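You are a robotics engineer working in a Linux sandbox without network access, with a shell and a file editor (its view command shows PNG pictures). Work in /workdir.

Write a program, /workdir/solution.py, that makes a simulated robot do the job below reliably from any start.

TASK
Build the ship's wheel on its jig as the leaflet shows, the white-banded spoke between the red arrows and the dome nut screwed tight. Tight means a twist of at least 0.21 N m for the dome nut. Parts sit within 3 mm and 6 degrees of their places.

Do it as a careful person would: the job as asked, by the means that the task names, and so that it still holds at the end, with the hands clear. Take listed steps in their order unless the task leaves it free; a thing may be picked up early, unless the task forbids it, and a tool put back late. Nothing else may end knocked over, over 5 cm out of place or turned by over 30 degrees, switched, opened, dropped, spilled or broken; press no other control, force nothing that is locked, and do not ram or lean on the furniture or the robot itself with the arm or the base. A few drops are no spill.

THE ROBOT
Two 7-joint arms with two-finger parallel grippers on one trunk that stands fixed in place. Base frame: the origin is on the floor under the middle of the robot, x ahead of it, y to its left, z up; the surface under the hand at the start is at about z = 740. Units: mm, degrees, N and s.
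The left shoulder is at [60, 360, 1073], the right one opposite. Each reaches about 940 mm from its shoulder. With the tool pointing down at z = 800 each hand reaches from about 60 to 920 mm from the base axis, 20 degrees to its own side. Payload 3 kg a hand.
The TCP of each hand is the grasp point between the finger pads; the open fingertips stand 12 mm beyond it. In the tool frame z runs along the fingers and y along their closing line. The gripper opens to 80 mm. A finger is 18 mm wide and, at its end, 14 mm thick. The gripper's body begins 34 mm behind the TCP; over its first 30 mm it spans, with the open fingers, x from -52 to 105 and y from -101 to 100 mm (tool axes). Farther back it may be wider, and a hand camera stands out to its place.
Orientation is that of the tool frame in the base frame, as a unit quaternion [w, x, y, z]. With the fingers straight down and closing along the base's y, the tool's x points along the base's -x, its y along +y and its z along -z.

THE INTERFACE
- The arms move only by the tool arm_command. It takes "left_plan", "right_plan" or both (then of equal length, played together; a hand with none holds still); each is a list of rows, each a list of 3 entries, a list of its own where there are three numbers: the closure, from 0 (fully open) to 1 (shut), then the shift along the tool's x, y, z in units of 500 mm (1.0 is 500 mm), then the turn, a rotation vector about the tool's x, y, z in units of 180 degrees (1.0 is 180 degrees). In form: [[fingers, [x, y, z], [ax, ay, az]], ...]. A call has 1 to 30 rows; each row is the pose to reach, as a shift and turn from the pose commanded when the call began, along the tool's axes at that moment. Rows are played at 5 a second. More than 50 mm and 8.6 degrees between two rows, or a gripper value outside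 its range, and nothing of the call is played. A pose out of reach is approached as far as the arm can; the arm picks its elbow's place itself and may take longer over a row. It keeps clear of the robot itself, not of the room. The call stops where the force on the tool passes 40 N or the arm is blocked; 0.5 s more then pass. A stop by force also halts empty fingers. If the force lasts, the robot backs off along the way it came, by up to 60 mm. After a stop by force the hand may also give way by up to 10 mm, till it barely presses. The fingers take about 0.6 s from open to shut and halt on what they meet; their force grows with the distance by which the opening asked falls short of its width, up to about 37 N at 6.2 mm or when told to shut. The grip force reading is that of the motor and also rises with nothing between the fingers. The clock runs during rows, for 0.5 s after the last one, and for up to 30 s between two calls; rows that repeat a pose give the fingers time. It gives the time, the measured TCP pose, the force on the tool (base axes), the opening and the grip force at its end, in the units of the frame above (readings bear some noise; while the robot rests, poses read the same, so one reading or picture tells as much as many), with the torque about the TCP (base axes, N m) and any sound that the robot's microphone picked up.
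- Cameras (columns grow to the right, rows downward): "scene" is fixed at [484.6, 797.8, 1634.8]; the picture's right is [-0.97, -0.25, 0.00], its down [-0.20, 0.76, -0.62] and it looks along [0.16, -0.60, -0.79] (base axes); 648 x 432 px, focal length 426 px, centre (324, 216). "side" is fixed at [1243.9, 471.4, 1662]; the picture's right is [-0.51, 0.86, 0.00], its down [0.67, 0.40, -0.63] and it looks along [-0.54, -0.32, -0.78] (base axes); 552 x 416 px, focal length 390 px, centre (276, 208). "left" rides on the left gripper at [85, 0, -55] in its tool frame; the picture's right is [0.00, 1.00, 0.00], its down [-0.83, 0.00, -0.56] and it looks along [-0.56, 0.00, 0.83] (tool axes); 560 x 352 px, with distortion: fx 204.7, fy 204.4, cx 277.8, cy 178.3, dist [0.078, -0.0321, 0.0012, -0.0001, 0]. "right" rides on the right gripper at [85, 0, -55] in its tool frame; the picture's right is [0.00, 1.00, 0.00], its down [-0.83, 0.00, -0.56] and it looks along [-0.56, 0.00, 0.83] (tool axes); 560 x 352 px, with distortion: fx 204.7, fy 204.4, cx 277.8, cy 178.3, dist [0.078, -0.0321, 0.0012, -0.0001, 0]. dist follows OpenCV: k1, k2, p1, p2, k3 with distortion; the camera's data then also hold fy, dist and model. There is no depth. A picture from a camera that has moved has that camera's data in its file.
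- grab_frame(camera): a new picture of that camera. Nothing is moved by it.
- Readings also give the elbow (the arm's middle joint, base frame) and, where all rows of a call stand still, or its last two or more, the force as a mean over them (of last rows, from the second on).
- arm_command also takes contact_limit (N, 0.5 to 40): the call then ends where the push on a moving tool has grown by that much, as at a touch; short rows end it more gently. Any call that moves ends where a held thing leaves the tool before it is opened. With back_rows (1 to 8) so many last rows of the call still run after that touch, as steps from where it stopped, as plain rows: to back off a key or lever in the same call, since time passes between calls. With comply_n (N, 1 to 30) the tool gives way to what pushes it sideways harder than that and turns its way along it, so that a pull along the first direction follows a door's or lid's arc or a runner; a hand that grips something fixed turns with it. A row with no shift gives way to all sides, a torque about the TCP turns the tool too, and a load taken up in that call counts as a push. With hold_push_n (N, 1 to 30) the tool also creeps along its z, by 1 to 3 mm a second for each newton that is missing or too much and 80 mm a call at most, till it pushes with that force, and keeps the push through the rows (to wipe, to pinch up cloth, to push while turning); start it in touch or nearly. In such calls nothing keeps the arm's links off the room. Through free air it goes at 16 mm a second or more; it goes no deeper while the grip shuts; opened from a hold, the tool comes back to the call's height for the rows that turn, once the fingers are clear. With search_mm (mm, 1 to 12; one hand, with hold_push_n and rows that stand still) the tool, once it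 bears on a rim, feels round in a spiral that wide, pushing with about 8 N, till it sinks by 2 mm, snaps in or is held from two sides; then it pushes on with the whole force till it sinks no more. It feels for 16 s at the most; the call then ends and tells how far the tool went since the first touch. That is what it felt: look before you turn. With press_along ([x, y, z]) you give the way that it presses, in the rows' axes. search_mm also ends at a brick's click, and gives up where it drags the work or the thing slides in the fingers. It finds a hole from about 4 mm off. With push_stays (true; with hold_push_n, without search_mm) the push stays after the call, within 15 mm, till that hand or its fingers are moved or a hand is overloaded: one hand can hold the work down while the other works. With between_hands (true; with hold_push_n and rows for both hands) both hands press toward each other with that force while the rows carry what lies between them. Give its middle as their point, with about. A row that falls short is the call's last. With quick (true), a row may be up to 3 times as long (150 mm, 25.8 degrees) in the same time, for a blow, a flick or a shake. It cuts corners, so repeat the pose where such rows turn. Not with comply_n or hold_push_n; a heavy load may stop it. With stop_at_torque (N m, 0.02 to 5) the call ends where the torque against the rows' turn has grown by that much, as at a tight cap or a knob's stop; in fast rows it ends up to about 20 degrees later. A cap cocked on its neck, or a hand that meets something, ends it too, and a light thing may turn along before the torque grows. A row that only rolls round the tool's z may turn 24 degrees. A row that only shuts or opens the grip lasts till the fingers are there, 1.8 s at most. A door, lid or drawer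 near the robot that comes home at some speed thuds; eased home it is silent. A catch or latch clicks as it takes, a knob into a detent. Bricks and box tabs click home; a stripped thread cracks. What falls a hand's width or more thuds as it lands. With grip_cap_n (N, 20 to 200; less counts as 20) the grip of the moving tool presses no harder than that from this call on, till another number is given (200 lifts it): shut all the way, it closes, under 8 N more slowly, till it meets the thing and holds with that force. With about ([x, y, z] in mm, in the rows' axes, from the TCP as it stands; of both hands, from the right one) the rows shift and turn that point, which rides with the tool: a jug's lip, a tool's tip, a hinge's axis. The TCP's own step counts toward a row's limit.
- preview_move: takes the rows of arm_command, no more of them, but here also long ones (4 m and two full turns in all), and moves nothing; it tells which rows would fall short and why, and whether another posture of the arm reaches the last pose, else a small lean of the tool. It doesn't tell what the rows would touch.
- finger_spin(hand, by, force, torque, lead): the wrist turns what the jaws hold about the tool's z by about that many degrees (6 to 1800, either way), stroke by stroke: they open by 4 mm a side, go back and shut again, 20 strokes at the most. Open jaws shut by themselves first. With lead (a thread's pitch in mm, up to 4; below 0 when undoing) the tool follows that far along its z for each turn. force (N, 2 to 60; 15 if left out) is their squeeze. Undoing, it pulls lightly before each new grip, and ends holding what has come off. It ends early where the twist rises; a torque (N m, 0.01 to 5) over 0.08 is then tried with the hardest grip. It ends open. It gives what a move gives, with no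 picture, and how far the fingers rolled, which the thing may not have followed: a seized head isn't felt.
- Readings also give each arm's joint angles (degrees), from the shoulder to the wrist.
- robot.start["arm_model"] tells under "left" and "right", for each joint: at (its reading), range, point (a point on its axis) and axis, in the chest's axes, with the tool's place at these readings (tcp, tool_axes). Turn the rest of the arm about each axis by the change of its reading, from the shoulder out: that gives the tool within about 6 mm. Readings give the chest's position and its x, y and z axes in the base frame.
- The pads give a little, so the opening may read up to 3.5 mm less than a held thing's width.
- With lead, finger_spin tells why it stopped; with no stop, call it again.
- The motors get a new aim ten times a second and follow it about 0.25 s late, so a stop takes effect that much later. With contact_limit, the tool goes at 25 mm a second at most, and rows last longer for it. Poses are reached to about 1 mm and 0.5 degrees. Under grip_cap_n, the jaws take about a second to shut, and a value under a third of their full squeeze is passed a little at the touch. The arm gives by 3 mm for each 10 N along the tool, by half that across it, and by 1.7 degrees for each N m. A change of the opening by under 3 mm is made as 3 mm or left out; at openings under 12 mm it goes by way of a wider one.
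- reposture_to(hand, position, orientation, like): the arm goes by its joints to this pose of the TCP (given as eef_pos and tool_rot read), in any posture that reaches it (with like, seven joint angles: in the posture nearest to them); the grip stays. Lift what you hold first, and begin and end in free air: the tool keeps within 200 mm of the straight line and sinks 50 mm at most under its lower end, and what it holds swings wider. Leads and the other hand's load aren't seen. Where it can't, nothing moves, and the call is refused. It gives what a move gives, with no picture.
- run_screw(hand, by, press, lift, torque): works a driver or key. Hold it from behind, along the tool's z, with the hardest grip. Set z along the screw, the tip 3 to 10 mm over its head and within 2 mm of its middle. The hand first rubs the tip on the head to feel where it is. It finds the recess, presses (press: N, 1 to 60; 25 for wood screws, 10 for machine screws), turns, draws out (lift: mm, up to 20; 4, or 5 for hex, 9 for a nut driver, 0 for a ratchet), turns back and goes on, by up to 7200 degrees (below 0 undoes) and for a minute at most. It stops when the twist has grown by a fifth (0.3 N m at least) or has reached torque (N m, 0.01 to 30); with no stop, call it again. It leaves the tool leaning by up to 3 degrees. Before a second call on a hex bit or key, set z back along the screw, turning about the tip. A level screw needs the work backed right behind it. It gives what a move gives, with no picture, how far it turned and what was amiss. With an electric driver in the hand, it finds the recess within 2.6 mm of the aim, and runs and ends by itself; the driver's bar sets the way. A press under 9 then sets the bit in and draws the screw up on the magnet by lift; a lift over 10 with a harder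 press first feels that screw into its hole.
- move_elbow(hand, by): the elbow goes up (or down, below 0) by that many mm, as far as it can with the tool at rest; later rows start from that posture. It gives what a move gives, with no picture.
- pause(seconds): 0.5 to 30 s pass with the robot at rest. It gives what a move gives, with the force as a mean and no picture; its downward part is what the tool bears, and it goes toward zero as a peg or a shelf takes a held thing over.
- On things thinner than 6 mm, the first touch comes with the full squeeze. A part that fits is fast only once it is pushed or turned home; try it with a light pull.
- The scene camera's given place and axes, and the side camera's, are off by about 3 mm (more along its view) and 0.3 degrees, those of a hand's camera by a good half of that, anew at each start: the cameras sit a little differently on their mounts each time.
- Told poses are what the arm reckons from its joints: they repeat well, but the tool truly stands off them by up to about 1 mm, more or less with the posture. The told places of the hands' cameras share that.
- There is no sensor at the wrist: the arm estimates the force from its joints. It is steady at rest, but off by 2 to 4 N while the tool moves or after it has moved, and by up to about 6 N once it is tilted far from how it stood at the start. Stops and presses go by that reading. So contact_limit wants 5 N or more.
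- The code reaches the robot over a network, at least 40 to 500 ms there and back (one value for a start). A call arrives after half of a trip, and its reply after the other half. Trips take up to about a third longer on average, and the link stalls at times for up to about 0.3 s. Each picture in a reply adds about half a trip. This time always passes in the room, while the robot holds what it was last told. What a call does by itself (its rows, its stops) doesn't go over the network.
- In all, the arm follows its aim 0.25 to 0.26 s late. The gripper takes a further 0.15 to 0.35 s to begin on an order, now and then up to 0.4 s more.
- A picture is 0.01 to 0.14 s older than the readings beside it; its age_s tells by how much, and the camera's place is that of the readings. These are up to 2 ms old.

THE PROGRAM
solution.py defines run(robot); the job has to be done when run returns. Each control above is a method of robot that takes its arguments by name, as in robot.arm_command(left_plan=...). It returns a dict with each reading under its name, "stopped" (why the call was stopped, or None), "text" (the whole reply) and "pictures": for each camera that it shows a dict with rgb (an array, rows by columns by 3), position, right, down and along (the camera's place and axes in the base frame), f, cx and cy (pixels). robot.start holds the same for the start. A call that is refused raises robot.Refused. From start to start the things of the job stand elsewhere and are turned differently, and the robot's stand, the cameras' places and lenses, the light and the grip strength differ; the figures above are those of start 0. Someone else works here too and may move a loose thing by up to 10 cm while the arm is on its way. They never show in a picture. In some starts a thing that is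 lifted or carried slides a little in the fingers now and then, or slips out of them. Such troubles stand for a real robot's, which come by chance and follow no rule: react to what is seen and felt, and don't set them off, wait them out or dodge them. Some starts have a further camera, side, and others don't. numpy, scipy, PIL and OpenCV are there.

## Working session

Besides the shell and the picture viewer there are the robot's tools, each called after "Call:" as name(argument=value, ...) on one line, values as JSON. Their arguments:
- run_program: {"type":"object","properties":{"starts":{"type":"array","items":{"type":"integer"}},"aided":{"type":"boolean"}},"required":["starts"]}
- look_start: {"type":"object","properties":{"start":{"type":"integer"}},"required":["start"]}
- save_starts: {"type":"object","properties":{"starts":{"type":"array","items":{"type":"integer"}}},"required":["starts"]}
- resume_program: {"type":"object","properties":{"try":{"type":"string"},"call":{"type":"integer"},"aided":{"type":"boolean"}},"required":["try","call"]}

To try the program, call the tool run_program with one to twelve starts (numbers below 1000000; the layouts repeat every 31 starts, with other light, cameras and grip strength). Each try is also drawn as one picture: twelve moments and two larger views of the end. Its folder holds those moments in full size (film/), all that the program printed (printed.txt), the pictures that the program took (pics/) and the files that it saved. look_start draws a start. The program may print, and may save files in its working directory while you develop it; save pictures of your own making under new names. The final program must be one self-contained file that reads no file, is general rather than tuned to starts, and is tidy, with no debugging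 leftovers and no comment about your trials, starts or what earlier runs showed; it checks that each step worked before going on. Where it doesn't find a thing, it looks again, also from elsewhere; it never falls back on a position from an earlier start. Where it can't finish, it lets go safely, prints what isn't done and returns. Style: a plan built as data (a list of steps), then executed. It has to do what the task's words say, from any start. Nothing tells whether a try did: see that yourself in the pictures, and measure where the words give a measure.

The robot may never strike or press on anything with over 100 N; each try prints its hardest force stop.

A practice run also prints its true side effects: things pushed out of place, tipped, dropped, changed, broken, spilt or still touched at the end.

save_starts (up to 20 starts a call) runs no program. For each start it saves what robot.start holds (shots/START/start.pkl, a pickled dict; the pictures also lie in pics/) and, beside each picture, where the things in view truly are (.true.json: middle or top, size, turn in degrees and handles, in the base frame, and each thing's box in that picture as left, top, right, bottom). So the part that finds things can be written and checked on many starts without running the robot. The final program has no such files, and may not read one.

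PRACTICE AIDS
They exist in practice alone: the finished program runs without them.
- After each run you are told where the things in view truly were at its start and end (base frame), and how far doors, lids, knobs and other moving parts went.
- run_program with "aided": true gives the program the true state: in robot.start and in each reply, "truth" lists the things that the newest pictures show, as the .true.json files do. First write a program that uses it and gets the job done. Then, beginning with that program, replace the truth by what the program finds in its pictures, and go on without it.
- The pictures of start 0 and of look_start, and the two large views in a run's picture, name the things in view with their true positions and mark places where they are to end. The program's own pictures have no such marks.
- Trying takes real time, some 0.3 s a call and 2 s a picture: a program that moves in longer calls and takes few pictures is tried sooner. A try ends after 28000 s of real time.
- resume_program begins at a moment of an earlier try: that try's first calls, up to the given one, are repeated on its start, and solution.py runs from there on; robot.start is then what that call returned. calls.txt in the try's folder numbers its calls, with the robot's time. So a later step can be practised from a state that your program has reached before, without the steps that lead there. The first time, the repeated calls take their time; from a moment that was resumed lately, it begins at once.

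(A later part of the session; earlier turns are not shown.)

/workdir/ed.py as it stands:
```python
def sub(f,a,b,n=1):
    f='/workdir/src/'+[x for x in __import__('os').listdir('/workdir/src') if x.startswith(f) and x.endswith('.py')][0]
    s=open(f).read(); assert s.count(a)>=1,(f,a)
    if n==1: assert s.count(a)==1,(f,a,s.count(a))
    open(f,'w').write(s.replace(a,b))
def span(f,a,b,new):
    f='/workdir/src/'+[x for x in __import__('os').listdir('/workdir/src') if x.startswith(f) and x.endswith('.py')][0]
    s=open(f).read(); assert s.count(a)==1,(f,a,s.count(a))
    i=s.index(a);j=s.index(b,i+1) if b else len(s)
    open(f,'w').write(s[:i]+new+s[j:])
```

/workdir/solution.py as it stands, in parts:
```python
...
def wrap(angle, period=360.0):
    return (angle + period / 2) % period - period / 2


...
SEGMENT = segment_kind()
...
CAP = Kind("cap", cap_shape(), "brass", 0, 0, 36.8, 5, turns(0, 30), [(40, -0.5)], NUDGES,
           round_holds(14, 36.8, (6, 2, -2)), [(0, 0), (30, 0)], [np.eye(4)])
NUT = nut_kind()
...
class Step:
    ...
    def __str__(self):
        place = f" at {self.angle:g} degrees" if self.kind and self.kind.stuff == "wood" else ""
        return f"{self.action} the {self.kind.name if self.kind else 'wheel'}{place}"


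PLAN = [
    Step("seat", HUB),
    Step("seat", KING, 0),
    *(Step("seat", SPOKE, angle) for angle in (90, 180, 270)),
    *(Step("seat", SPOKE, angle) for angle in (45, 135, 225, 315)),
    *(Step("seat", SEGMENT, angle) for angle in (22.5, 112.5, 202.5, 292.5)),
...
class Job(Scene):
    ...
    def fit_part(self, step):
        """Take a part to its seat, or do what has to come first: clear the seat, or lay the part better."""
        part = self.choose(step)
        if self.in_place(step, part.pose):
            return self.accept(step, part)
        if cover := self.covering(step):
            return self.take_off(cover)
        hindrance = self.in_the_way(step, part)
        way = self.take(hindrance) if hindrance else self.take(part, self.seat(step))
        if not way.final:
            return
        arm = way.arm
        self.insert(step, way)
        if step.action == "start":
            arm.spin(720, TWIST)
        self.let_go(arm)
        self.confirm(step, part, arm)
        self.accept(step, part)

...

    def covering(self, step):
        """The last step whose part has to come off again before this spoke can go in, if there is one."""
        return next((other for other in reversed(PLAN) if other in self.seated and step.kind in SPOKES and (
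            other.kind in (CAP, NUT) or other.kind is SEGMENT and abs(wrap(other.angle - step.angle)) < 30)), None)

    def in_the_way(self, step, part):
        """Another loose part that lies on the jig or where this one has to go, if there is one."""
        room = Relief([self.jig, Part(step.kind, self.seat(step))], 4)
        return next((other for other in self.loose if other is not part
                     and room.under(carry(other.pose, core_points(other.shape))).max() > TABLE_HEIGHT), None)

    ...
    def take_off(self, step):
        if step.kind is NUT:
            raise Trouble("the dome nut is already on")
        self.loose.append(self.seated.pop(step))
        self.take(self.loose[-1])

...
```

Call:
run_program(starts=[31,32,33,34,35,36,37,38,39,40,41,42])

```text
start 31: the program ran to its end; ended at 1345 s after 519 calls; force stops 0; side effects: none; picture: runs/045_start31/film.png
truly, at the start (base frame, mm): wheel hub middle [791.0, -93.0, 758.0], turned 5.0 degrees; wheel spoke middle [732.0, 451.0, 751.0], turned 89.0 degrees; rim segment middle [502.0, -221.0, 750.0], turned 164.0 degrees; wheel spoke middle [593.0, 386.0, 751.0], turned -94.0 degrees; rim segment middle [623.0, -426.0, 750.0], turned 56.0 degrees; king spoke middle [642.0, 489.0, 751.0], turned 90.0 degrees; rim segment middle [563.0, -112.0, 750.0], turned -3.0 degrees; wheel spoke middle [851.0, 463.0, 751.0], turned -113.0 degrees; rim segment middle [576.0, -231.0, 750.0], turned 11.0 degrees; wheel spoke middle [488.0, 432.0, 751.0], turned -86.0 degrees; rim segment middle [503.0, -29.0, 750.0], turned -11.0 degrees; wheel spoke middle [688.0, 439.0, 751.0], turned -90.0 degrees; rim segment middle [635.0, -270.0, 750.0], turned -4.0 degrees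; wheel spoke middle [775.0, 436.0, 751.0], turned -90.0 degrees; rim segment middle [676.0, -155.0, 750.0], turned -2.0 degrees; wheel spoke middle [548.0, 464.0, 751.0], turned 90.0 degrees
truly, at the end (base frame, mm): wheel hub middle [685.0, 120.0, 770.0], turned 0.0 degrees; wheel spoke middle [685.0, 223.0, 763.0], turned 90.0 degrees; rim segment middle [577.0, 76.0, 762.0], turned -158.0 degrees; wheel spoke middle [582.0, 121.0, 763.0], turned -180.0 degrees; rim segment middle [578.0, 166.0, 762.0], turned 158.0 degrees; king spoke middle [788.0, 120.0, 763.0], turned 0.0 degrees; rim segment middle [729.0, 228.0, 762.0], turned 67.0 degrees; wheel spoke middle [612.0, 46.0, 763.0], turned -135.0 degrees; rim segment middle [640.0, 228.0, 762.0], turned 112.0 degrees; wheel spoke middle [685.0, 16.0, 763.0], turned -90.0 degrees; rim segment middle [793.0, 165.0, 762.0], turned 23.0 degrees; wheel spoke middle [612.0, 194.0, 763.0], turned 135.0 degrees; rim segment middle [640.0, 11.0, 762.0], turned -113.0 degrees; wheel spoke middle [758.0, 47.0, 763.0], turned -45.0 degrees; rim segment middle [793.0, 76.0, 762.0], turned -22.0 degrees; wheel spoke middle [758.0, 193.0, 763.0], turned 45.0 degrees
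start the dome nut: forced drop
start the dome nut: forced drop

start 32: the program ran to its end; ended at 1164 s after 536 calls; force stops 0; side effects: none; picture: runs/045_start32/film.png
truly, at the start (base frame, mm): wheel hub middle [677.0, -119.0, 758.0], turned -173.0 degrees; wheel spoke middle [587.0, 451.0, 751.0], turned 89.0 degrees; rim segment middle [335.0, -183.0, 750.0], turned 5.0 degrees; wheel spoke middle [443.0, 386.0, 751.0], turned -90.0 degrees; rim segment middle [406.0, -304.0, 750.0], turned 0.0 degrees; king spoke middle [488.0, 411.0, 751.0], turned 88.0 degrees; rim segment middle [488.0, -168.0, 750.0], turned -5.0 degrees; wheel spoke middle [719.0, 410.0, 751.0], turned 120.0 degrees; rim segment middle [435.0, -440.0, 750.0], turned -152.0 degrees; wheel spoke middle [342.0, 400.0, 751.0], turned -88.0 degrees; rim segment middle [577.0, -243.0, 750.0], turned 53.0 degrees; wheel spoke middle [541.0, 378.0, 751.0], turned -87.0 degrees; rim segment middle [486.0, -306.0, 750.0], turned -3.0 degrees; wheel spoke middle [625.0, 386.0, 751.0], turned -90.0 degrees; rim segment middle [804.0, -205.0, 750.0], turned -51.0 degrees; wheel spoke middle [398.0, 426.0, 751.0], turned 87.0 degrees
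truly, at the end (base frame, mm): wheel hub middle [535.0, 70.0, 770.0], turned -180.0 degrees; wheel spoke middle [608.0, 143.0, 763.0], turned 45.0 degrees; rim segment middle [489.0, 178.0, 762.0], turned 112.0 degrees; wheel spoke middle [535.0, -33.0, 763.0], turned -90.0 degrees; rim segment middle [581.0, 178.0, 762.0], turned 67.0 degrees; king spoke middle [639.0, 70.0, 763.0], turned 0.0 degrees; rim segment middle [643.0, 25.0, 762.0], turned -23.0 degrees; wheel spoke middle [535.0, 173.0, 763.0], turned 90.0 degrees; rim segment middle [490.0, -38.0, 762.0], turned -112.0 degrees; wheel spoke middle [461.0, 143.0, 763.0], turned 135.0 degrees; rim segment middle [426.0, 114.0, 762.0], turned 158.0 degrees; wheel spoke middle [432.0, 70.0, 763.0], turned 180.0 degrees; rim segment middle [644.0, 115.0, 762.0], turned 22.0 degrees; wheel spoke middle [461.0, -3.0, 763.0], turned -135.0 degrees; rim segment middle [579.0, -38.0, 762.0], turned -68.0 degrees; wheel spoke middle [607.0, -3.0, 763.0], turned -45.0 degrees
seat the white-banded spoke at 0 degrees: the white-banded spoke slipped out of the fingers
seat the segment at 67.5 degrees: the segment slipped out of the fingers
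seat the segment at 337.5 degrees: the segment slipped out of the fingers
start the dome nut: forced drop
start the dome nut: forced drop

start 33: the program ran to its end; ended at 1345 s after 619 calls; force stops 0; side effects: none; picture: runs/045_start33/film.png
truly, at the start (base frame, mm): wheel hub middle [757.0, -158.0, 758.0], turned 10.0 degrees; wheel spoke middle [681.0, 399.0, 751.0], turned 85.0 degrees; rim segment middle [459.0, -160.0, 750.0], turned -9.0 degrees; wheel spoke middle [543.0, 386.0, 751.0], turned -90.0 degrees; rim segment middle [441.0, -267.0, 750.0], turned -11.0 degrees; king spoke middle [587.0, 396.0, 751.0], turned 90.0 degrees; rim segment middle [529.0, -159.0, 750.0], turned 2.0 degrees; wheel spoke middle [857.0, 340.0, 751.0], turned 125.0 degrees; rim segment middle [504.0, -316.0, 750.0], turned 11.0 degrees; wheel spoke middle [446.0, 287.0, 751.0], turned -84.0 degrees; rim segment middle [588.0, -171.0, 750.0], turned -2.0 degrees; wheel spoke middle [634.0, 386.0, 751.0], turned -90.0 degrees; rim segment middle [589.0, -343.0, 750.0], turned 5.0 degrees; wheel spoke middle [741.0, 377.0, 751.0], turned -88.0 degrees; rim segment middle [656.0, -204.0, 750.0], turned 20.0 degrees; wheel spoke middle [498.0, 414.0, 751.0], turned 90.0 degrees
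truly, at the end (base frame, mm): wheel hub middle [635.0, 70.0, 770.0], turned 0.0 degrees; wheel spoke middle [707.0, 143.0, 763.0], turned 45.0 degrees; rim segment middle [743.0, 25.0, 762.0], turned -23.0 degrees; wheel spoke middle [562.0, -4.0, 763.0], turned -135.0 degrees; rim segment middle [680.0, -39.0, 762.0], turned -68.0 degrees; king spoke middle [738.0, 70.0, 763.0], turned 0.0 degrees; rim segment middle [679.0, 178.0, 762.0], turned 67.0 degrees; wheel spoke middle [561.0, 143.0, 763.0], turned 135.0 degrees; rim segment middle [527.0, 24.0, 762.0], turned -157.0 degrees; wheel spoke middle [635.0, -34.0, 763.0], turned -90.0 degrees; rim segment middle [742.0, 115.0, 762.0], turned 23.0 degrees; wheel spoke middle [532.0, 70.0, 763.0], turned 180.0 degrees; rim segment middle [590.0, 178.0, 762.0], turned 112.0 degrees; wheel spoke middle [708.0, -3.0, 763.0], turned -45.0 degrees; rim segment middle [526.0, 115.0, 762.0], turned 158.0 degrees; wheel spoke middle [635.0, 173.0, 763.0], turned 90.0 degrees
seat the segment at 337.5 degrees: the segment slipped out of the fingers
start the dome nut: forced drop
start the dome nut: the dome nut slipped out of the fingers

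start 34: the program ran to its end; ended at 1215 s after 565 calls; force stops 0; side effects: none; picture: runs/045_start34/film.png
truly, at the start (base frame, mm): wheel hub middle [708.0, -45.0, 758.0], turned 150.0 degrees; wheel spoke middle [636.0, 471.0, 751.0], turned 91.0 degrees; rim segment middle [391.0, -156.0, 750.0], turned -3.0 degrees; wheel spoke middle [492.0, 392.0, 751.0], turned -88.0 degrees; rim segment middle [401.0, -285.0, 750.0], turned 7.0 degrees; king spoke middle [538.0, 448.0, 751.0], turned 93.0 degrees; rim segment middle [453.0, -176.0, 750.0], turned -1.0 degrees; wheel spoke middle [732.0, 491.0, 751.0], turned 81.0 degrees; rim segment middle [519.0, -276.0, 750.0], turned 13.0 degrees; wheel spoke middle [387.0, 423.0, 751.0], turned -96.0 degrees; rim segment middle [528.0, -169.0, 750.0], turned -18.0 degrees; wheel spoke middle [584.0, 435.0, 751.0], turned -90.0 degrees; rim segment middle [661.0, -181.0, 750.0], turned -28.0 degrees; wheel spoke middle [675.0, 435.0, 751.0], turned -90.0 degrees; rim segment middle [849.0, -173.0, 750.0], turned 145.0 degrees; wheel spoke middle [446.0, 478.0, 751.0], turned 88.0 degrees
truly, at the end (base frame, mm): wheel hub middle [585.0, 120.0, 770.0], turned -180.0 degrees; wheel spoke middle [584.0, 223.0, 763.0], turned 90.0 degrees; rim segment middle [539.0, 228.0, 762.0], turned 112.0 degrees; wheel spoke middle [585.0, 16.0, 763.0], turned -90.0 degrees; rim segment middle [540.0, 12.0, 762.0], turned -113.0 degrees; king spoke middle [688.0, 120.0, 763.0], turned 0.0 degrees; rim segment middle [629.0, 228.0, 762.0], turned 68.0 degrees; wheel spoke middle [658.0, 194.0, 763.0], turned 45.0 degrees; rim segment middle [629.0, 11.0, 762.0], turned -68.0 degrees; wheel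 spoke middle [511.0, 193.0, 763.0], turned 135.0 degrees; rim segment middle [693.0, 165.0, 762.0], turned 22.0 degrees; wheel spoke middle [482.0, 119.0, 763.0], turned -180.0 degrees; rim segment middle [692.0, 75.0, 762.0], turned -23.0 degrees; wheel spoke middle [512.0, 47.0, 763.0], turned -135.0 degrees; rim segment middle [477.0, 75.0, 762.0], turned -157.0 degrees; wheel spoke middle [657.0, 47.0, 763.0], turned -45.0 degrees
seat the hub: the fingers did not get hold of the hub
seat the white-banded spoke at 0 degrees: the white-banded spoke slipped out of the fingers
seat the white-banded spoke at 0 degrees: the fingers did not get hold of the white-banded spoke
seat the white-banded spoke at 0 degrees: the fingers did not get hold of the white-banded spoke
seat the spoke at 270 degrees: the spoke slipped out of the fingers
start the dome nut: forced drop
start the dome nut: forced drop

start 35: the program ran to its end; ended at 1340 s after 572 calls; force stops 0; side effects: none; picture: runs/045_start35/film.png
truly, at the start (base frame, mm): wheel hub middle [842.0, -160.0, 758.0], turned -33.0 degrees; wheel spoke middle [730.0, 414.0, 751.0], turned 90.0 degrees; rim segment middle [504.0, -160.0, 750.0], turned -166.0 degrees; wheel spoke middle [589.0, 420.0, 751.0], turned -92.0 degrees; rim segment middle [505.0, -269.0, 750.0], turned 14.0 degrees; king spoke middle [636.0, 450.0, 751.0], turned 89.0 degrees; rim segment middle [618.0, -158.0, 750.0], turned 168.0 degrees; wheel spoke middle [867.0, 338.0, 751.0], turned 74.0 degrees; rim segment middle [575.0, -322.0, 750.0], turned 177.0 degrees; wheel spoke middle [487.0, 353.0, 751.0], turned -96.0 degrees; rim segment middle [655.0, -293.0, 750.0], turned -53.0 degrees; wheel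 spoke middle [686.0, 371.0, 751.0], turned -90.0 degrees; rim segment middle [690.0, -417.0, 750.0], turned -142.0 degrees; wheel spoke middle [791.0, 311.0, 751.0], turned -95.0 degrees; rim segment middle [684.0, -161.0, 750.0], turned -13.0 degrees; wheel spoke middle [542.0, 413.0, 751.0], turned 89.0 degrees
truly, at the end (base frame, mm): wheel hub middle [685.0, 70.0, 770.0], turned 0.0 degrees; wheel spoke middle [685.0, 173.0, 763.0], turned 90.0 degrees; rim segment middle [793.0, 115.0, 762.0], turned 22.0 degrees; wheel spoke middle [612.0, -4.0, 763.0], turned -135.0 degrees; rim segment middle [640.0, 178.0, 762.0], turned 112.0 degrees; king spoke middle [789.0, 70.0, 763.0], turned 0.0 degrees; rim segment middle [730.0, 177.0, 762.0], turned 68.0 degrees; wheel spoke middle [758.0, -3.0, 763.0], turned -45.0 degrees; rim segment middle [577.0, 24.0, 762.0], turned -157.0 degrees; wheel spoke middle [612.0, 143.0, 763.0], turned 135.0 degrees; rim segment middle [730.0, -39.0, 762.0], turned -68.0 degrees; wheel spoke middle [581.0, 70.0, 763.0], turned -180.0 degrees; rim segment middle [641.0, -39.0, 762.0], turned -111.0 degrees; wheel spoke middle [685.0, -33.0, 763.0], turned -90.0 degrees; rim segment middle [794.0, 25.0, 762.0], turned -23.0 degrees; wheel spoke middle [758.0, 143.0, 763.0], turned 45.0 degrees
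seat the spoke at 180 degrees: the spoke slipped out of the fingers
seat the spoke at 180 degrees: the fingers did not get hold of the spoke
start the dome nut: forced drop
start the dome nut: forced drop

start 36: the program ran to its end; ended at 1352 s after 571 calls; force stops 0; side effects: none; picture: runs/045_start36/film.png
truly, at the start (base frame, mm): wheel hub middle [613.0, -122.0, 758.0], turned 30.0 degrees; wheel spoke middle [530.0, 464.0, 751.0], turned 90.0 degrees; rim segment middle [291.0, -126.0, 750.0], turned 0.0 degrees; wheel spoke middle [397.0, 422.0, 751.0], turned -92.0 degrees; rim segment middle [303.0, -250.0, 750.0], turned -175.0 degrees; king spoke middle [439.0, 464.0, 751.0], turned 90.0 degrees; rim segment middle [412.0, -104.0, 750.0], turned 152.0 degrees; wheel spoke middle [615.0, 501.0, 751.0], turned 90.0 degrees; rim segment middle [374.0, -218.0, 750.0], turned -9.0 degrees; wheel spoke middle [304.0, 462.0, 751.0], turned -90.0 degrees; rim segment middle [402.0, -349.0, 750.0], turned -61.0 degrees; wheel spoke middle [490.0, 456.0, 751.0], turned -90.0 degrees; rim segment middle [461.0, -247.0, 750.0], turned 41.0 degrees; wheel spoke middle [570.0, 424.0, 751.0], turned -88.0 degrees; rim segment middle [514.0, -110.0, 750.0], turned -13.0 degrees; wheel spoke middle [347.0, 468.0, 751.0], turned 92.0 degrees
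truly, at the end (base frame, mm): wheel hub middle [485.0, 120.0, 770.0], turned 0.0 degrees; wheel spoke middle [485.0, 223.0, 763.0], turned 90.0 degrees; rim segment middle [530.0, 228.0, 762.0], turned 67.0 degrees; wheel spoke middle [382.0, 120.0, 763.0], turned 180.0 degrees; rim segment middle [377.0, 75.0, 762.0], turned -157.0 degrees; king spoke middle [588.0, 120.0, 763.0], turned 0.0 degrees; rim segment middle [377.0, 165.0, 762.0], turned 158.0 degrees; wheel spoke middle [558.0, 193.0, 763.0], turned 45.0 degrees; rim segment middle [530.0, 12.0, 762.0], turned -68.0 degrees; wheel spoke middle [412.0, 193.0, 763.0], turned 135.0 degrees; rim segment middle [440.0, 12.0, 762.0], turned -113.0 degrees; wheel spoke middle [485.0, 16.0, 763.0], turned -90.0 degrees; rim segment middle [593.0, 164.0, 762.0], turned 23.0 degrees; wheel spoke middle [412.0, 47.0, 763.0], turned -135.0 degrees; rim segment middle [440.0, 228.0, 762.0], turned 113.0 degrees; wheel spoke middle [558.0, 46.0, 763.0], turned -45.0 degrees
seat the spoke at 180 degrees: the spoke is no longer where it was
start the dome nut: forced drop
start the dome nut: forced drop

start 37: the program ran to its end; ended at 1270 s after 569 calls; force stops 0; side effects: none; picture: runs/045_start37/film.png
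truly, at the start (base frame, mm): wheel hub middle [745.0, -83.0, 758.0], turned -122.0 degrees; wheel spoke middle [630.0, 452.0, 751.0], turned 92.0 degrees; rim segment middle [437.0, -147.0, 750.0], turned 108.0 degrees; wheel spoke middle [492.0, 411.0, 751.0], turned -93.0 degrees; rim segment middle [407.0, -365.0, 750.0], turned -50.0 degrees; king spoke middle [539.0, 464.0, 751.0], turned 90.0 degrees; rim segment middle [725.0, -342.0, 750.0], turned -136.0 degrees; wheel spoke middle [764.0, 469.0, 751.0], turned 99.0 degrees; rim segment middle [396.0, -259.0, 750.0], turned 8.0 degrees; wheel spoke middle [392.0, 432.0, 751.0], turned -94.0 degrees; rim segment middle [583.0, -396.0, 750.0], turned -70.0 degrees; wheel spoke middle [584.0, 431.0, 751.0], turned -90.0 degrees; rim segment middle [487.0, -238.0, 750.0], turned -17.0 degrees; wheel spoke middle [686.0, 403.0, 751.0], turned -89.0 degrees; rim segment middle [608.0, -130.0, 750.0], turned 21.0 degrees; wheel spoke middle [437.0, 460.0, 751.0], turned 91.0 degrees
truly, at the end (base frame, mm): wheel hub middle [585.0, 120.0, 770.0], turned -180.0 degrees; wheel spoke middle [659.0, 193.0, 763.0], turned 45.0 degrees; rim segment middle [541.0, 229.0, 762.0], turned 113.0 degrees; wheel spoke middle [512.0, 47.0, 763.0], turned -135.0 degrees; rim segment middle [540.0, 12.0, 762.0], turned -113.0 degrees; king spoke middle [689.0, 120.0, 763.0], turned 0.0 degrees; rim segment middle [478.0, 75.0, 762.0], turned -158.0 degrees; wheel spoke middle [585.0, 224.0, 763.0], turned 90.0 degrees; rim segment middle [630.0, 228.0, 762.0], turned 68.0 degrees; wheel spoke middle [512.0, 193.0, 763.0], turned 135.0 degrees; rim segment middle [629.0, 11.0, 762.0], turned -67.0 degrees; wheel spoke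 middle [482.0, 120.0, 763.0], turned 180.0 degrees; rim segment middle [693.0, 74.0, 762.0], turned -22.0 degrees; wheel spoke middle [585.0, 16.0, 763.0], turned -90.0 degrees; rim segment middle [694.0, 166.0, 762.0], turned 22.0 degrees; wheel spoke middle [658.0, 46.0, 763.0], turned -45.0 degrees
seat the hub: the hub is no longer where it was
start the dome nut: forced drop
start the dome nut: forced drop

start 38: the program ran to its end; ended at 1956 s after 790 calls; force stops 0; side effects: none; picture: runs/045_start38/film.png
truly, at the start (base frame, mm): wheel hub middle [738.0, -63.0, 758.0], turned 90.0 degrees; wheel spoke middle [628.0, 487.0, 751.0], turned 94.0 degrees; rim segment middle [471.0, -109.0, 750.0], turned 126.0 degrees; wheel spoke middle [493.0, 456.0, 751.0], turned -89.0 degrees; rim segment middle [400.0, -372.0, 750.0], turned 15.0 degrees; king spoke middle [534.0, 467.0, 751.0], turned 89.0 degrees; rim segment middle [426.0, -289.0, 750.0], turned -79.0 degrees; wheel spoke middle [741.0, 452.0, 751.0], turned 81.0 degrees; rim segment middle [572.0, -366.0, 750.0], turned 50.0 degrees; wheel spoke middle [389.0, 311.0, 751.0], turned -92.0 degrees; rim segment middle [601.0, -82.0, 750.0], turned -110.0 degrees; wheel spoke middle [582.0, 482.0, 751.0], turned -89.0 degrees; rim segment middle [858.0, -158.0, 750.0], turned 101.0 degrees; wheel spoke middle [686.0, 394.0, 751.0], turned -89.0 degrees; rim segment middle [379.0, 22.0, 750.0], turned -172.0 degrees; wheel spoke middle [442.0, 435.0, 751.0], turned 95.0 degrees
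truly, at the end (base frame, mm): wheel hub middle [585.0, 120.0, 770.0], turned 90.0 degrees; wheel spoke middle [657.0, 47.0, 763.0], turned -45.0 degrees; rim segment middle [629.0, 229.0, 762.0], turned 68.0 degrees; wheel spoke middle [511.0, 47.0, 763.0], turned -135.0 degrees; rim segment middle [692.0, 75.0, 762.0], turned -23.0 degrees; king spoke middle [688.0, 120.0, 763.0], turned 0.0 degrees; rim segment middle [629.0, 12.0, 762.0], turned -67.0 degrees; wheel spoke middle [658.0, 193.0, 763.0], turned 45.0 degrees; rim segment middle [540.0, 12.0, 762.0], turned -113.0 degrees; wheel spoke middle [585.0, 17.0, 763.0], turned -90.0 degrees; rim segment middle [693.0, 165.0, 762.0], turned 23.0 degrees; wheel spoke middle [512.0, 193.0, 763.0], turned 135.0 degrees; rim segment middle [476.0, 76.0, 762.0], turned -158.0 degrees; wheel spoke middle [481.0, 120.0, 763.0], turned 180.0 degrees; rim segment middle [540.0, 228.0, 762.0], turned 113.0 degrees; wheel spoke middle [584.0, 224.0, 763.0], turned 90.0 degrees
seat the spoke at 180 degrees: the spoke slipped out of the fingers
start the dome nut: forced drop
start the dome nut: the dome nut slipped out of the fingers
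start the dome nut: the fingers did not get hold of the dome nut
start the dome nut: the fingers did not get hold of the dome nut
start the dome nut: the fingers did not get hold of the dome nut
start the dome nut: the fingers did not get hold of the dome nut
start the dome nut: the fingers did not get hold of the dome nut
start the dome nut: the fingers did not get hold of the dome nut
start the dome nut: forced drop

start 39: the program ran to its end; ended at 1288 s after 587 calls; force stops 0; side effects: none; picture: runs/045_start39/film.png
truly, at the start (base frame, mm): wheel hub middle [729.0, -98.0, 758.0], turned 33.0 degrees; wheel spoke middle [631.0, 463.0, 751.0], turned 87.0 degrees; rim segment middle [388.0, -159.0, 750.0], turned 3.0 degrees; wheel spoke middle [491.0, 367.0, 751.0], turned -88.0 degrees; rim segment middle [407.0, -361.0, 750.0], turned -1.0 degrees; king spoke middle [539.0, 414.0, 751.0], turned 90.0 degrees; rim segment middle [463.0, -169.0, 750.0], turned 176.0 degrees; wheel spoke middle [743.0, 397.0, 751.0], turned 95.0 degrees; rim segment middle [473.0, -302.0, 750.0], turned 6.0 degrees; wheel spoke middle [383.0, 313.0, 751.0], turned 81.0 degrees; rim segment middle [529.0, -173.0, 750.0], turned 15.0 degrees; wheel spoke middle [584.0, 386.0, 751.0], turned -90.0 degrees; rim segment middle [505.0, -410.0, 750.0], turned 31.0 degrees; wheel spoke middle [681.0, 385.0, 751.0], turned -88.0 degrees; rim segment middle [624.0, -176.0, 750.0], turned 158.0 degrees; wheel spoke middle [448.0, 414.0, 751.0], turned 90.0 degrees
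truly, at the end (base frame, mm): wheel hub middle [585.0, 70.0, 770.0], turned 90.0 degrees; wheel spoke middle [659.0, 143.0, 763.0], turned 45.0 degrees; rim segment middle [694.0, 115.0, 762.0], turned 23.0 degrees; wheel spoke middle [512.0, -4.0, 763.0], turned -135.0 degrees; rim segment middle [630.0, 179.0, 762.0], turned 68.0 degrees; king spoke middle [689.0, 70.0, 763.0], turned 0.0 degrees; rim segment middle [541.0, -39.0, 762.0], turned -112.0 degrees; wheel spoke middle [512.0, 143.0, 763.0], turned 135.0 degrees; rim segment middle [630.0, -39.0, 762.0], turned -67.0 degrees; wheel spoke middle [585.0, 173.0, 763.0], turned 90.0 degrees; rim segment middle [693.0, 25.0, 762.0], turned -23.0 degrees; wheel spoke middle [585.0, -34.0, 763.0], turned -90.0 degrees; rim segment middle [477.0, 114.0, 762.0], turned 158.0 degrees; wheel spoke middle [481.0, 70.0, 763.0], turned -180.0 degrees; rim segment middle [541.0, 178.0, 762.0], turned 112.0 degrees; wheel spoke middle [658.0, -3.0, 763.0], turned -45.0 degrees
seat the spoke at 180 degrees: the spoke is no longer where it was
start the dome nut: forced drop
start the dome nut: forced drop

start 40: the program ran to its end; ended at 1203 s after 562 calls; force stops 0; side effects: none; picture: runs/045_start40/film.png
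truly, at the start (base frame, mm): wheel hub middle [676.0, -97.0, 758.0], turned 0.0 degrees; wheel spoke middle [626.0, 447.0, 751.0], turned 90.0 degrees; rim segment middle [382.0, -57.0, 750.0], turned -64.0 degrees; wheel spoke middle [493.0, 436.0, 751.0], turned -90.0 degrees; rim segment middle [398.0, -323.0, 750.0], turned 36.0 degrees; king spoke middle [534.0, 491.0, 751.0], turned 88.0 degrees; rim segment middle [450.0, -154.0, 750.0], turned 38.0 degrees; wheel spoke middle [800.0, 408.0, 751.0], turned 97.0 degrees; rim segment middle [471.0, -273.0, 750.0], turned 0.0 degrees; wheel spoke middle [386.0, 467.0, 751.0], turned -88.0 degrees; rim segment middle [521.0, -133.0, 750.0], turned 1.0 degrees; wheel spoke middle [579.0, 458.0, 751.0], turned -92.0 degrees; rim segment middle [501.0, -372.0, 750.0], turned -72.0 degrees; wheel spoke middle [677.0, 427.0, 751.0], turned -85.0 degrees; rim segment middle [588.0, -164.0, 750.0], turned -15.0 degrees; wheel spoke middle [432.0, 462.0, 751.0], turned 92.0 degrees
truly, at the end (base frame, mm): wheel hub middle [585.0, 120.0, 770.0], turned 0.0 degrees; wheel spoke middle [658.0, 193.0, 763.0], turned 45.0 degrees; rim segment middle [477.0, 165.0, 762.0], turned 157.0 degrees; wheel spoke middle [513.0, 47.0, 763.0], turned -135.0 degrees; rim segment middle [477.0, 76.0, 762.0], turned -157.0 degrees; king spoke middle [689.0, 120.0, 763.0], turned 0.0 degrees; rim segment middle [540.0, 228.0, 762.0], turned 112.0 degrees; wheel spoke middle [585.0, 223.0, 763.0], turned 90.0 degrees; rim segment middle [693.0, 75.0, 762.0], turned -23.0 degrees; wheel spoke middle [512.0, 193.0, 763.0], turned 135.0 degrees; rim segment middle [629.0, 228.0, 762.0], turned 68.0 degrees; wheel spoke middle [481.0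, 120.0, 763.0], turned 180.0 degrees; rim segment middle [630.0, 12.0, 762.0], turned -68.0 degrees; wheel spoke middle [586.0, 16.0, 763.0], turned -90.0 degrees; rim segment middle [693.0, 166.0, 762.0], turned 23.0 degrees; wheel spoke middle [658.0, 47.0, 763.0], turned -45.0 degrees
seat the spoke at 90 degrees: the spoke is not seen in its place
start the dome nut: forced drop
start the dome nut: forced drop

start 41: the program ran to its end; ended at 1586 s after 740 calls; force stops 0; side effects: none; picture: runs/045_start41/film.png
truly, at the start (base frame, mm): wheel hub middle [667.0, -136.0, 758.0], turned -90.0 degrees; wheel spoke middle [629.0, 473.0, 751.0], turned 94.0 degrees; rim segment middle [404.0, -122.0, 750.0], turned 7.0 degrees; wheel spoke middle [491.0, 403.0, 751.0], turned -87.0 degrees; rim segment middle [399.0, -274.0, 750.0], turned -2.0 degrees; king spoke middle [537.0, 441.0, 751.0], turned 87.0 degrees; rim segment middle [475.0, -122.0, 750.0], turned 11.0 degrees; wheel spoke middle [718.0, 357.0, 751.0], turned 87.0 degrees; rim segment middle [580.0, -386.0, 750.0], turned -167.0 degrees; wheel spoke middle [400.0, 400.0, 751.0], turned -83.0 degrees; rim segment middle [542.0, -154.0, 750.0], turned -3.0 degrees; wheel spoke middle [584.0, 436.0, 751.0], turned -90.0 degrees; rim segment middle [631.0, -273.0, 750.0], turned -36.0 degrees; wheel spoke middle [675.0, 436.0, 751.0], turned -90.0 degrees; rim segment middle [592.0, -135.0, 750.0], turned 3.0 degrees; wheel spoke middle [448.0, 464.0, 751.0], turned 90.0 degrees
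truly, at the end (base frame, mm): wheel hub middle [585.0, 120.0, 770.0], turned -90.0 degrees; wheel spoke middle [585.0, 224.0, 763.0], turned 90.0 degrees; rim segment middle [477.0, 165.0, 762.0], turned 158.0 degrees; wheel spoke middle [512.0, 46.0, 763.0], turned -135.0 degrees; rim segment middle [629.0, 11.0, 762.0], turned -68.0 degrees; king spoke middle [688.0, 120.0, 763.0], turned 0.0 degrees; rim segment middle [539.0, 228.0, 762.0], turned 113.0 degrees; wheel spoke middle [659.0, 47.0, 763.0], turned -45.0 degrees; rim segment middle [477.0, 75.0, 762.0], turned -158.0 degrees; wheel spoke middle [658.0, 194.0, 763.0], turned 45.0 degrees; rim segment middle [692.0, 166.0, 762.0], turned 22.0 degrees; wheel spoke middle [483.0, 120.0, 763.0], turned 180.0 degrees; rim segment middle [693.0, 75.0, 762.0], turned -22.0 degrees; wheel spoke middle [585.0, 16.0, 763.0], turned -90.0 degrees; rim segment middle [629.0, 229.0, 762.0], turned 67.0 degrees; wheel spoke middle [512.0, 193.0, 763.0], turned 136.0 degrees
seat the spoke at 270 degrees: the spoke slipped out of the fingers
start the dome nut: forced drop
start the dome nut: forced drop

start 42: the program ran to its end; ended at 1339 s after 635 calls; force stops 0; side effects: none; picture: runs/045_start42/film.png
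truly, at the start (base frame, mm): wheel hub middle [813.0, -140.0, 758.0], turned 42.0 degrees; wheel spoke middle [731.0, 404.0, 751.0], turned 92.0 degrees; rim segment middle [498.0, -24.0, 750.0], turned 20.0 degrees; wheel spoke middle [593.0, 436.0, 751.0], turned -90.0 degrees; rim segment middle [506.0, -318.0, 750.0], turned -176.0 degrees; king spoke middle [638.0, 408.0, 751.0], turned 95.0 degrees; rim segment middle [539.0, -135.0, 750.0], turned -2.0 degrees; wheel spoke middle [884.0, 490.0, 751.0], turned 89.0 degrees; rim segment middle [572.0, -250.0, 750.0], turned 8.0 degrees; wheel spoke middle [488.0, 468.0, 751.0], turned -91.0 degrees; rim segment middle [601.0, -135.0, 750.0], turned -8.0 degrees; wheel spoke middle [684.0, 436.0, 751.0], turned -90.0 degrees; rim segment middle [627.0, -266.0, 750.0], turned -1.0 degrees; wheel spoke middle [812.0, 469.0, 751.0], turned -109.0 degrees; rim segment middle [715.0, -124.0, 750.0], turned -8.0 degrees; wheel spoke middle [535.0, 466.0, 751.0], turned 91.0 degrees
truly, at the end (base frame, mm): wheel hub middle [685.0, 120.0, 770.0], turned 90.0 degrees; wheel spoke middle [685.0, 224.0, 763.0], turned 90.0 degrees; rim segment middle [729.0, 229.0, 762.0], turned 68.0 degrees; wheel spoke middle [758.0, 47.0, 763.0], turned -45.0 degrees; rim segment middle [576.0, 75.0, 762.0], turned -158.0 degrees; king spoke middle [788.0, 121.0, 763.0], turned 0.0 degrees; rim segment middle [793.0, 166.0, 762.0], turned 22.0 degrees; wheel spoke middle [612.0, 193.0, 763.0], turned 135.0 degrees; rim segment middle [576.0, 164.0, 762.0], turned 158.0 degrees; wheel spoke middle [611.0, 47.0, 763.0], turned -135.0 degrees; rim segment middle [793.0, 75.0, 762.0], turned -22.0 degrees; wheel spoke middle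 [685.0, 17.0, 763.0], turned -90.0 degrees; rim segment middle [640.0, 228.0, 762.0], turned 113.0 degrees; wheel spoke middle [582.0, 120.0, 763.0], turned -180.0 degrees; rim segment middle [639.0, 12.0, 762.0], turned -113.0 degrees; wheel spoke middle [758.0, 194.0, 763.0], turned 45.0 degrees
seat the white-banded spoke at 0 degrees: the white-banded spoke slipped out of the fingers
seat the white-banded spoke at 0 degrees: the white-banded spoke slipped out of the fingers
start the dome nut: forced drop
start the dome nut: the dome nut slipped out of the fingers
```

```bash
cd /workdir && ./R 045
```

```text
== 045_start31 |hub F0.9 |nut + drop(r64,z60) ?dom(616,84,773 t125 0.85) relayl6 |g202.5 ?seg(518,-59,750 t0 0.88) + ?dom(562,60,765 t90 0.87) relayl51 + ?dom(580,-96,740 t0 0.83) |nut + drop(r66,z47) ?dom(634,8,772 t2 0.86) |check END []
== 045_start32 |s0 !SLIP + drop(r254,z32) ?whi(503,374,751 t0 0.83) relayl13 + ?whi(679,380,751 t0 0.76) |g112.5 B |g67.5 !SLIP + drop(r338,z28) ?seg(447,-285,750 t0 0.90) |g337.5 !SLIP + drop(r256,z28) ?seg(547,-175,750 t0 0.84) |nut + drop(r22,z64) ?dom(489,4,761 t44 0.76) relayr40 + ?dom(362,-81,740 t0 0.81) + drop(r94,z34) ?dom(399,5,752 t0 0.76) |check END []
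== 045_start33 |s225 B |g22.5 B |g337.5 !SLIP + drop(r271,z29) ?seg(495,-169,750 t0 0.88) |nut + drop(r66,z47) ?dom(555,42,770 t113 0.85) + ?dom(549,42,766 t90 0.83) + ?dom(563,43,770 t114 0.83) relayr2 |g202.5 ?seg(519,-139,750 t0 0.90) + ?dom(554,41,765 t89 0.80) + ?dom(506,28,765 t90 0.84) relayr54 + ?dom(461,-81,740 t0 0.89) |nut !SLIP + drop(r136,z31) ?dom(493,-4,748 t37 0.79) relayr20 + ?dom(500,-120,740 t0 0.86) F0.5 |check END []
== 045_start34 |hub !fingers did not get hold of the hub + ?hub(746,-130,740 t0 0.80) |s0 !SLIP + drop(r291,z30) ?whi(546,459,755 t44 0.80) relayl42 !fingers did not get hold of the white-banded  + ?whi(552,460,751 t90 0.72) relayl57 !fingers did not get hold of the white-banded  + ?whi(552,460,750 t91 0.73) relayl79 + ?whi(719,-118,751 t0 0.85) |s270 !SLIP + drop(r185,z34) ?spo(455,291,751 t0 0.90) |nut + drop(r95,z33) ?dom(481,-34,754 t93 0.86) relayr72 + ?dom(441,-79,740 t0 0.83) + drop(r46,z63) ?dom(553,2,771 t0 0.81) |check END []
== 045_start35 |s180 !SLIP + drop(r271,z32) ?spo(467,329,749 t90 0.88) !fingers did not get hold of the spoke + ?spo(586,336,751 t0 0.90) |s270 relayr1 + ?seg(680,-179,750 t0 0.91) |s135 relayl57 + ?spo(679,359,751 t0 0.92) |s315 relayl34 + ?spo(761,379,751 t0 0.89) |g67.5 B B B B B B |nut + drop(r72,z33) ?dom(566,36,771 t3 0.77) + drop(r83,z34) ?dom(579,34,772 t0 0.82) MOVED segment ?seg(575,22,762 t0 0.87) |nut F0.9 |check END []
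== 045_start36 |s180 !spoke is no longer where it was + ?spo(439,479,751 t0 0.92) |cap F1.3 |nut + drop(r44,z63) ?dom(402,79,765 t91 0.87) + ?dom(412,87,770 t113 0.85) relayr5 |g202.5 ?seg(518,-140,750 t0 0.92) + ?dom(360,65,770 t114 0.89) relayl67 + ?dom(316,-41,740 t0 0.85) |nut + drop(r93,z32) ?dom(383,-84,753 t90 0.80) relayr47 + ?dom(358,-74,740 t0 0.90) F0.8 |check END []
== 045_start37 |hub !hub is no longer where it was + ?hub(840,-55,740 t0 0.80) |nut + drop(r64,z47) ?dom(524,102,773 t131 0.83) relayl207 + ?dom(639,401,754 t89 0.82) relayl39 + ?dom(660,399,740 t0 0.82) + drop(r53,z64) ?dom(546,196,752 t0 0.86) + ?dom(549,192,752 t0 0.84) + ?dom(551,189,752 t0 0.87) + ?dom(552,188,752 t0 0.79) relayl41 + ?dom(554,185,752 t0 0.86) relayl33 + ?dom(560,339,740 t0 0.88) F0.9 |check END []
== 045_start38 |s180 !SLIP + drop(r275,z31) ?spo(531,441,750 t89 0.89) |s270 relayl2 + ?seg(580,-120,750 t0 0.88) |s135 relayl56 + ?spo(639,359,751 t0 0.88) |s225 relayl4 + ?dom(420,-39,740 t0 0.88) |g112.5 B |g337.5 relayr30 + ?seg(501,-319,750 t0 0.92) |nut + drop(r48,z63) ?dom(539,94,763 t47 0.52) ?dom(531,96,764 t20 0.63) relayl36 !SLIP + drop(r62,z38) ?dom(528,95,764 t27 0.63) relayl38 !fingers did not get hold of the dome nut + ?dom(528,95,764 t27 0.65) relayr39 !fingers did not get hold of the dome nut + ?dom(528,95,764 t27 0.66) relayr40 !fingers did not get hold of the dome nut + ?dom(528,95,764 t27 0.67) relayl40 !fingers did not get hold of the dome nut + ?dom(528,94,764 t27 0.66) relayl40 !fingers did not get hold of the dome nut + ?dom(528,95,764 t27 0.66) relayr50 !fingers did not get hold of the dome nut + ?dom(527,94,764 t28 0.70) relayr38 + ?dom(398,-17,752 t0 0.74) + drop(r24,z63) ?dom(510,67,767 t89 0.79) + ?dom(535,85,765 t89 0.77) relayl2 |g202.5 ?seg(399,-20,750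 t0 0.88) + ?dom(468,62,766 t90 0.85) relayr43 + ?dom(699,-76,740 t0 0.85) |nut slid |check END []
== 045_start39 |s180 !spoke is no longer where it was + ?spo(547,323,751 t0 0.88) |nut relayl16 + ?dom(418,-78,740 t0 0.83) + drop(r47,z64) ?dom(534,45,777 t156 0.82) relayr3 |g202.5 ?seg(538,-179,750 t0 0.90) + ?dom(471,16,775 t146 0.86) relayl183 + ?dom(617,380,753 t90 0.81) |nut relayl40 + ?dom(640,381,740 t0 0.78) + drop(r97,z34) ?dom(651,281,753 t93 0.86) relayl43 + ?dom(659,296,740 t0 0.83) |check END []
== 045_start40 |s90 !spoke is not seen in its place + ?spo(585,237,763 t0 0.91) |nut + drop(r45,z64) ?dom(513,77,770 t114 0.85) + ?dom(514,77,768 t99 0.88) + ?dom(517,83,770 t114 0.85) relayl2 |g202.5 ?seg(399,-20,750 t0 0.90) + ?dom(463,58,765 t89 0.86) relayl49 + ?dom(458,-79,740 t0 0.90) |nut + drop(r70,z47) ?dom(526,14,772 t0 0.86) F0.9 |check END []
== 045_start41 |s0 B B |s270 !SLIP + drop(r105,z44) ?spo(486,325,748 t87 0.44) ?none ?spo(512,387,751 t0 0.88) MOVED spoke ?spo(471,471,749 t19 0.44) ?spo(477,433,742 t25 0.44) ?spo(484,341,751 t0 0.90) |s45 relayl19 + ?spo(599,379,751 t0 0.88) |s135 relayl40 + ?spo(539,420,751 t0 0.86) MOVED spoke ?spo(475,473,751 t0 0.88) |s315 relayl37 + ?spo(659,419,751 t0 0.85) B slid |nut + drop(r66,z47) ?dom(527,91,775 t147 0.86) relayr680 + ?dom(600,-221,763 t146 0.87) relayr179 + ?dom(660,-139,753 t91 0.86) relayr43 + ?dom(700,-77,740 t0 0.87) + drop(r46,z64) ?dom(631,36,770 t113 0.83) + ?dom(620,44,766 t91 0.84) + ?dom(613,56,770 t113 0.82) relayr2 |g292.5 ?seg(640,-100,750 t0 0.92) + ?dom(644,-1,766 t90 0.85) relayl52 + ?dom(417,-77,740 t0 0.88) |nut F0.2 |check END []
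== 045_start42 |s0 !SLIP + drop(r251,z37) ?whi(667,409,751 t0 0.79) MOVED spoke ?spo(691,361,751 t0 0.74) relayl54 + ?whi(638,439,751 t0 0.75) !SLIP + drop(r263,z35) ?whi(647,422,751 t0 0.73) |s90 relayl3 + ?spo(678,418,751 t0 0.79) |s135 relayl49 + ?spo(758,458,751 t0 0.84) |nut + drop(r23,z64) ?dom(646,37,765 t90 0.81) + ?dom(652,43,766 t91 0.83) relayl5 |g247.5 ?seg(580,-82,750 t0 0.88) + ?dom(639,-11,766 t91 0.83) relayl49 + ?dom(522,-98,740 t0 0.82) |nut !SLIP + drop(r194,z18) ?dom(544,-87,740 t0 0.85) F1.3 |check END []
```

```bash
cd /workdir && awk '/STEP seat the segment at 67.5/{f=1} /STEP seat the segment at 157.5/{f=0} f' runs/045_start35/log.txt | grep -vE "^   (cmd|swing|look|elbow)" | cut -c1-170; echo; awk '/STEP seat the spoke at 90/{f=1} /STEP seat the spoke at 180/{f=0} f' runs/045_start40/log.txt | grep -vE "^   (cmd|swing|look|elbow|recheck)" | cut -c1-170
```

```text
STEP seat the segment at 67.5 degrees
 way left 4 final [ 616.41 -157.15] lean 0 [ 65.  51. -59.] [  90.   40. -187.]
 inspect [-0.27  0.86 -0.65  0.    0.    0.3 ] 0.92
 way left 4 final [ 616.5  -158.05] lean 0 [ 64.  51. -59.] [  90.   40. -187.]
 down None [-0.37 -0.02  0.05  0.09  0.07  0.27] [-1.0, 1.0, -1.3] 33.0
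 gap 26.0 21.4
 path 19 [786, 800, 800, 800, 800, 800, 800]
 brought [  -0.   48.   18.   90.  -19.   44. -176.] 26.0
  sight 0.83 [ 0.06 -0.53  0.32 -0.07  0.32 -0.28]
  held [ 1.23 -0.42 -2.25  0.22  0.89 -1.  ] 0.83 [] 
   refresh spoke [-0.07 -0.21 -0.16] 0.83
  lower STOP [ 0.1   0.17 18.52 -0.11  0.1  -0.2 ] [-0.9, 0.4, -1.5]
  BLOCKED
  sight 0.84 [-0.58 -0.44  0.54 -0.04  0.11  0.13]
  held [-0.88  0.23 -0.34 -0.05 -0.22  0.63] 0.85 [] 
   refresh spoke [ 0.15 -0.76  0.16] 0.83
  lower STOP [ 0.04 -0.65 19.2  -0.2  -0.05  0.06] [-1.8, 1.8, -0.7]
  BLOCKED
  sight 0.83 [-0.55 -0.57  0.66 -0.    0.12  0.14]
  held [ 0.05  0.03  0.02  0.02 -0.02 -0.07] 0.85 [] 
   refresh spoke [ 0.09 -0.41 -0.16] 0.82
  lower STOP [ 0.56  0.05 18.59 -0.22 -0.07  0.04] [-2.1, 1.6, 0.0]
  BLOCKED
  sight 0.81 [-0.38 -0.03  0.19 -0.02  0.09  0.14]
  held [-0.01 -0.08 -0.16 -0.15 -0.06  0.02] 0.84 [] 
   refresh spoke [ 0.05  0.04 -0.07] 0.82
  lower STOP [ 0.04 -0.09 18.94  0.05  0.17  0.  ] [0.0, 0.8, -0.3]
  BLOCKED
  sight 0.86 [-0.5  -0.35  0.6  -0.01  0.14  0.15]
  held [-0.04 -0.    0.28 -0.14  0.53  0.06] 0.84 [] 
   refresh spoke [-0.05 -0.02  0.04] 0.81
  lower STOP [ 0.12 -0.06 18.5  -0.19  0.03  0.11] [-0.8, 2.0, -0.9]
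  BLOCKED
  sight 0.85 [-0.3  -0.55  0.36 -0.01  0.08  0.14]
  held [ 0.01  0.14 -0.14 -0.05 -0.27 -0.14] 0.83 [] 
   refresh spoke [ 0.07  0.02 -0.07] 0.82
  lower STOP [-0.43  0.08 19.74  0.16  0.02 -0.1 ] [-1.4, 2.6, 0.2]
  BLOCKED
  sight 0.84 [-0.38 -0.23  0.28 -0.04  0.1   0.13]
  held [ 0.04 -0.34  0.   -0.17 -0.24  0.04] 0.84 [] 
   refresh spoke [-0.03 -0.04  0.09] 0.82
  lower  [ 0.   -0.17 -0.57  0.02 -0.22 -0.  ] [0.0, 0.1, -1.8]
  sight 0.81 [-0.32 -0.31 -0.01 -0.07 -0.05  0.14]
 confirm [-0.98  0.39 -0.55 -0.1  -1.02  0.3 ] 0.87
   refresh segment [-0.16 -0.25 -0.03] 0.86
   refresh spoke [ 0.14  0.06 -0.02] 0.89
   refresh spoke [ 0.22  0.26 -0.01] 0.84
 nominal [-1.15  0.14  0.27]

STEP seat the spoke at 90 degrees
 way left 3 final [797.92 423.45] lean 0 [73. 47. 92.] [127.  21. 103.]
 inspect [ 0.05  0.18 -0.27  0.    0.   -0.02] 0.94
 way left 3 final [797.74 423.47] lean 0 [73. 47. 92.] [127.  21. 103.]
 down None [-0.28  0.41 -0.39 -0.    0.   -0.08] [0.7, 1.0, -1.7] 28.4
 gap 21.8 32.2
 path 13 [786, 786, 794, 794, 814]
 brought [ 11.  24.   2. 129.  -1.  26. 104.] 21.8
  sight 0.91 [ 0.25 -0.16 -0.13 -0.03 -0.12  0.34]
  held [-0.48 -0.08 -0.06  0.45  0.14 -0.01] 0.83 [] 
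   refresh hub [-0.04 -0.12  0.01] 0.9
  lower STOP [-0.56  0.27  0.8  -0.11  0.11 -0.15] [0.0, 0.0, -0.4]
  sight 0.91 [ 0.82 -0.18 -0.15 -0.05 -0.14  0.36]
 confirm [-2.64  0.27  1.61 -0.21  0.49 -0.22] 0.89
TROUBLE the spoke is not seen in its place
STEP seat the spoke at 90 degrees
  sight 0.88 [-0.17 -0.2  -0.17 -0.04 -0.21  0.36]
  sight 0.86 [ 0.4   0.25  1.12  0.   -0.28  0.25]
  sight 0.91 [ 1.18 -0.34  0.17 -0.04 -0.19  0.3 ]
   lie 0 [585.18 223.14 764.51  -2.89  -1.26  90.06] 0.90065116
   rough [([585.0, 238.0, 763.0, -1.0, -1.0, 90.0], 0.91), ([585.0, 238.0, 763.0, -1.0, -1.0, 90.0], 0.91), ([585.0, 238.0, 763.0, -0.0, -0.0, 90.0], 0.91)]
 search spoke [585.37 236.38] [585.31 237.56 763.     0.     0.    89.79] 0.91
```

```bash
cd /workdir && python3 - <<'EOF'
from ed import *
span('i','''    def covering(self, step):''','''    def in_the_way(self''','')
sub('i','''        if cover := self.covering(step):
            return self.take_off(cover)
''','''        for later in reversed(PLAN):
            if later in self.seated and later.bars(step):
                return self.take_off(later)
''')
sub('h','''        return f"{self.action} the {self.kind.name if self.kind else 'wheel'}{place}"
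''','''        return f"{self.action} the {self.kind.name if self.kind else 'wheel'}{place}"

    def bars(self, other):
        """Whether this step's part has to come off again before that of the other can go in."""
        beside = self.kind is SEGMENT and abs(wrap(self.angle - other.angle)) < 30
        return other.kind in SPOKES and (beside or self.kind in (CAP, NUT))
''')
EOF
python3 final.py; md5sum solution.py; diff runs/042_start1000/solution.py solution.py; grep -nE "log\(|keep\(|open\(|pickle|truth|import " solution.py; ls runs | sed 's/.*start//' | sort -nu | awk '$1>183' | tr '\n' ' '; python3 -c "print([(s,s%31) for s in range(620,651)])"
```

```text
unused def run
1962 lines
b877f7c88b36ec045d0d769a0be4a80a  solution.py
1345a1346,1350
>     def bars(self, other):
>         """Whether this step's part has to come off again before that of the other can go in."""
>         beside = self.kind is SEGMENT and abs(wrap(self.angle - other.angle)) < 30
>         return other.kind in SPOKES and (beside or self.kind in (CAP, NUT))
> 
1617a1623
>         self.shoves = 0       # by which a nut in the wheel was pushed away from the rim
1661,1662c1667,1669
<         if step.kind in (HUB, *SPOKES) and any(other.kind is CAP for other in self.seated):
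<             raise Trouble("its seat lies under the cap")
---
>         for later in reversed(PLAN):
>             if later in self.seated and later.bars(step):
>                 return self.take_off(later)
1753a1761,1766
>     def take_off(self, step):
>         if step.kind is NUT:
>             raise Trouble("the dome nut is already on")
>         self.loose.append(self.seated.pop(step))
>         self.take(self.loose[-1])
> 
1762,1765c1775,1776
<         elif any(ways_to_take(arm, segment, self.things(segment)) for arm in self.arms):
<             self.loose.append(self.seated.pop(step))
<             self.take(segment)
<         else:
---
>         elif self.shoves < 4 and crowding(segment.pose, seating_grips(SEGMENT)[0], [nut]) > 6:
>             self.shoves += 1
1766a1778,1780
>         else:
>             self.shoves = 0
>             self.take_off(step)
1817a1832,1837
>         if part.kind is SEGMENT and apart(part.pose, self.jig.pose) < JIG_RADIUS:
>             self.ease_out(arm)
> 
>     def ease_out(self, arm):
>         """Lift a segment slowly and in small circles, so that the spokes which it touches stay behind."""
>         arm.go(*[shifted(arm.pose, (0.7 * math.cos(rise), 0.7 * math.sin(rise), rise)) for rise in range(1, 25)])
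1933a1954
>         self.passed -= set(PLAN[PLAN.index(step):])
7:import math
8:from collections import Counter
9:from dataclasses import dataclass
10:from functools import lru_cache
11:from itertools import product
13:import cv2
14:import numpy as np
15:from scipy.ndimage import maximum_filter1d
16:from scipy.optimize import linear_sum_assignment
17:from scipy.spatial.transform import Rotation
448:        logs = np.log(self.smooth + 4)
203 207 209 210 211 212 213 232 270 309 1000 4321 [(620, 0), (621, 1), (622, 2), (623, 3), (624, 4), (625, 5), (626, 6), (627, 7), (628, 8), (629, 9), (630, 10), (631, 11), (632, 12), (633, 13), (634, 14), (635, 15), (636, 16), (637, 17), (638, 18), (639, 19), (640, 20), (641, 21), (642, 22), (643, 23), (644, 24), (645, 25), (646, 26), (647, 27), (648, 28), (649, 29), (650, 30)]
```

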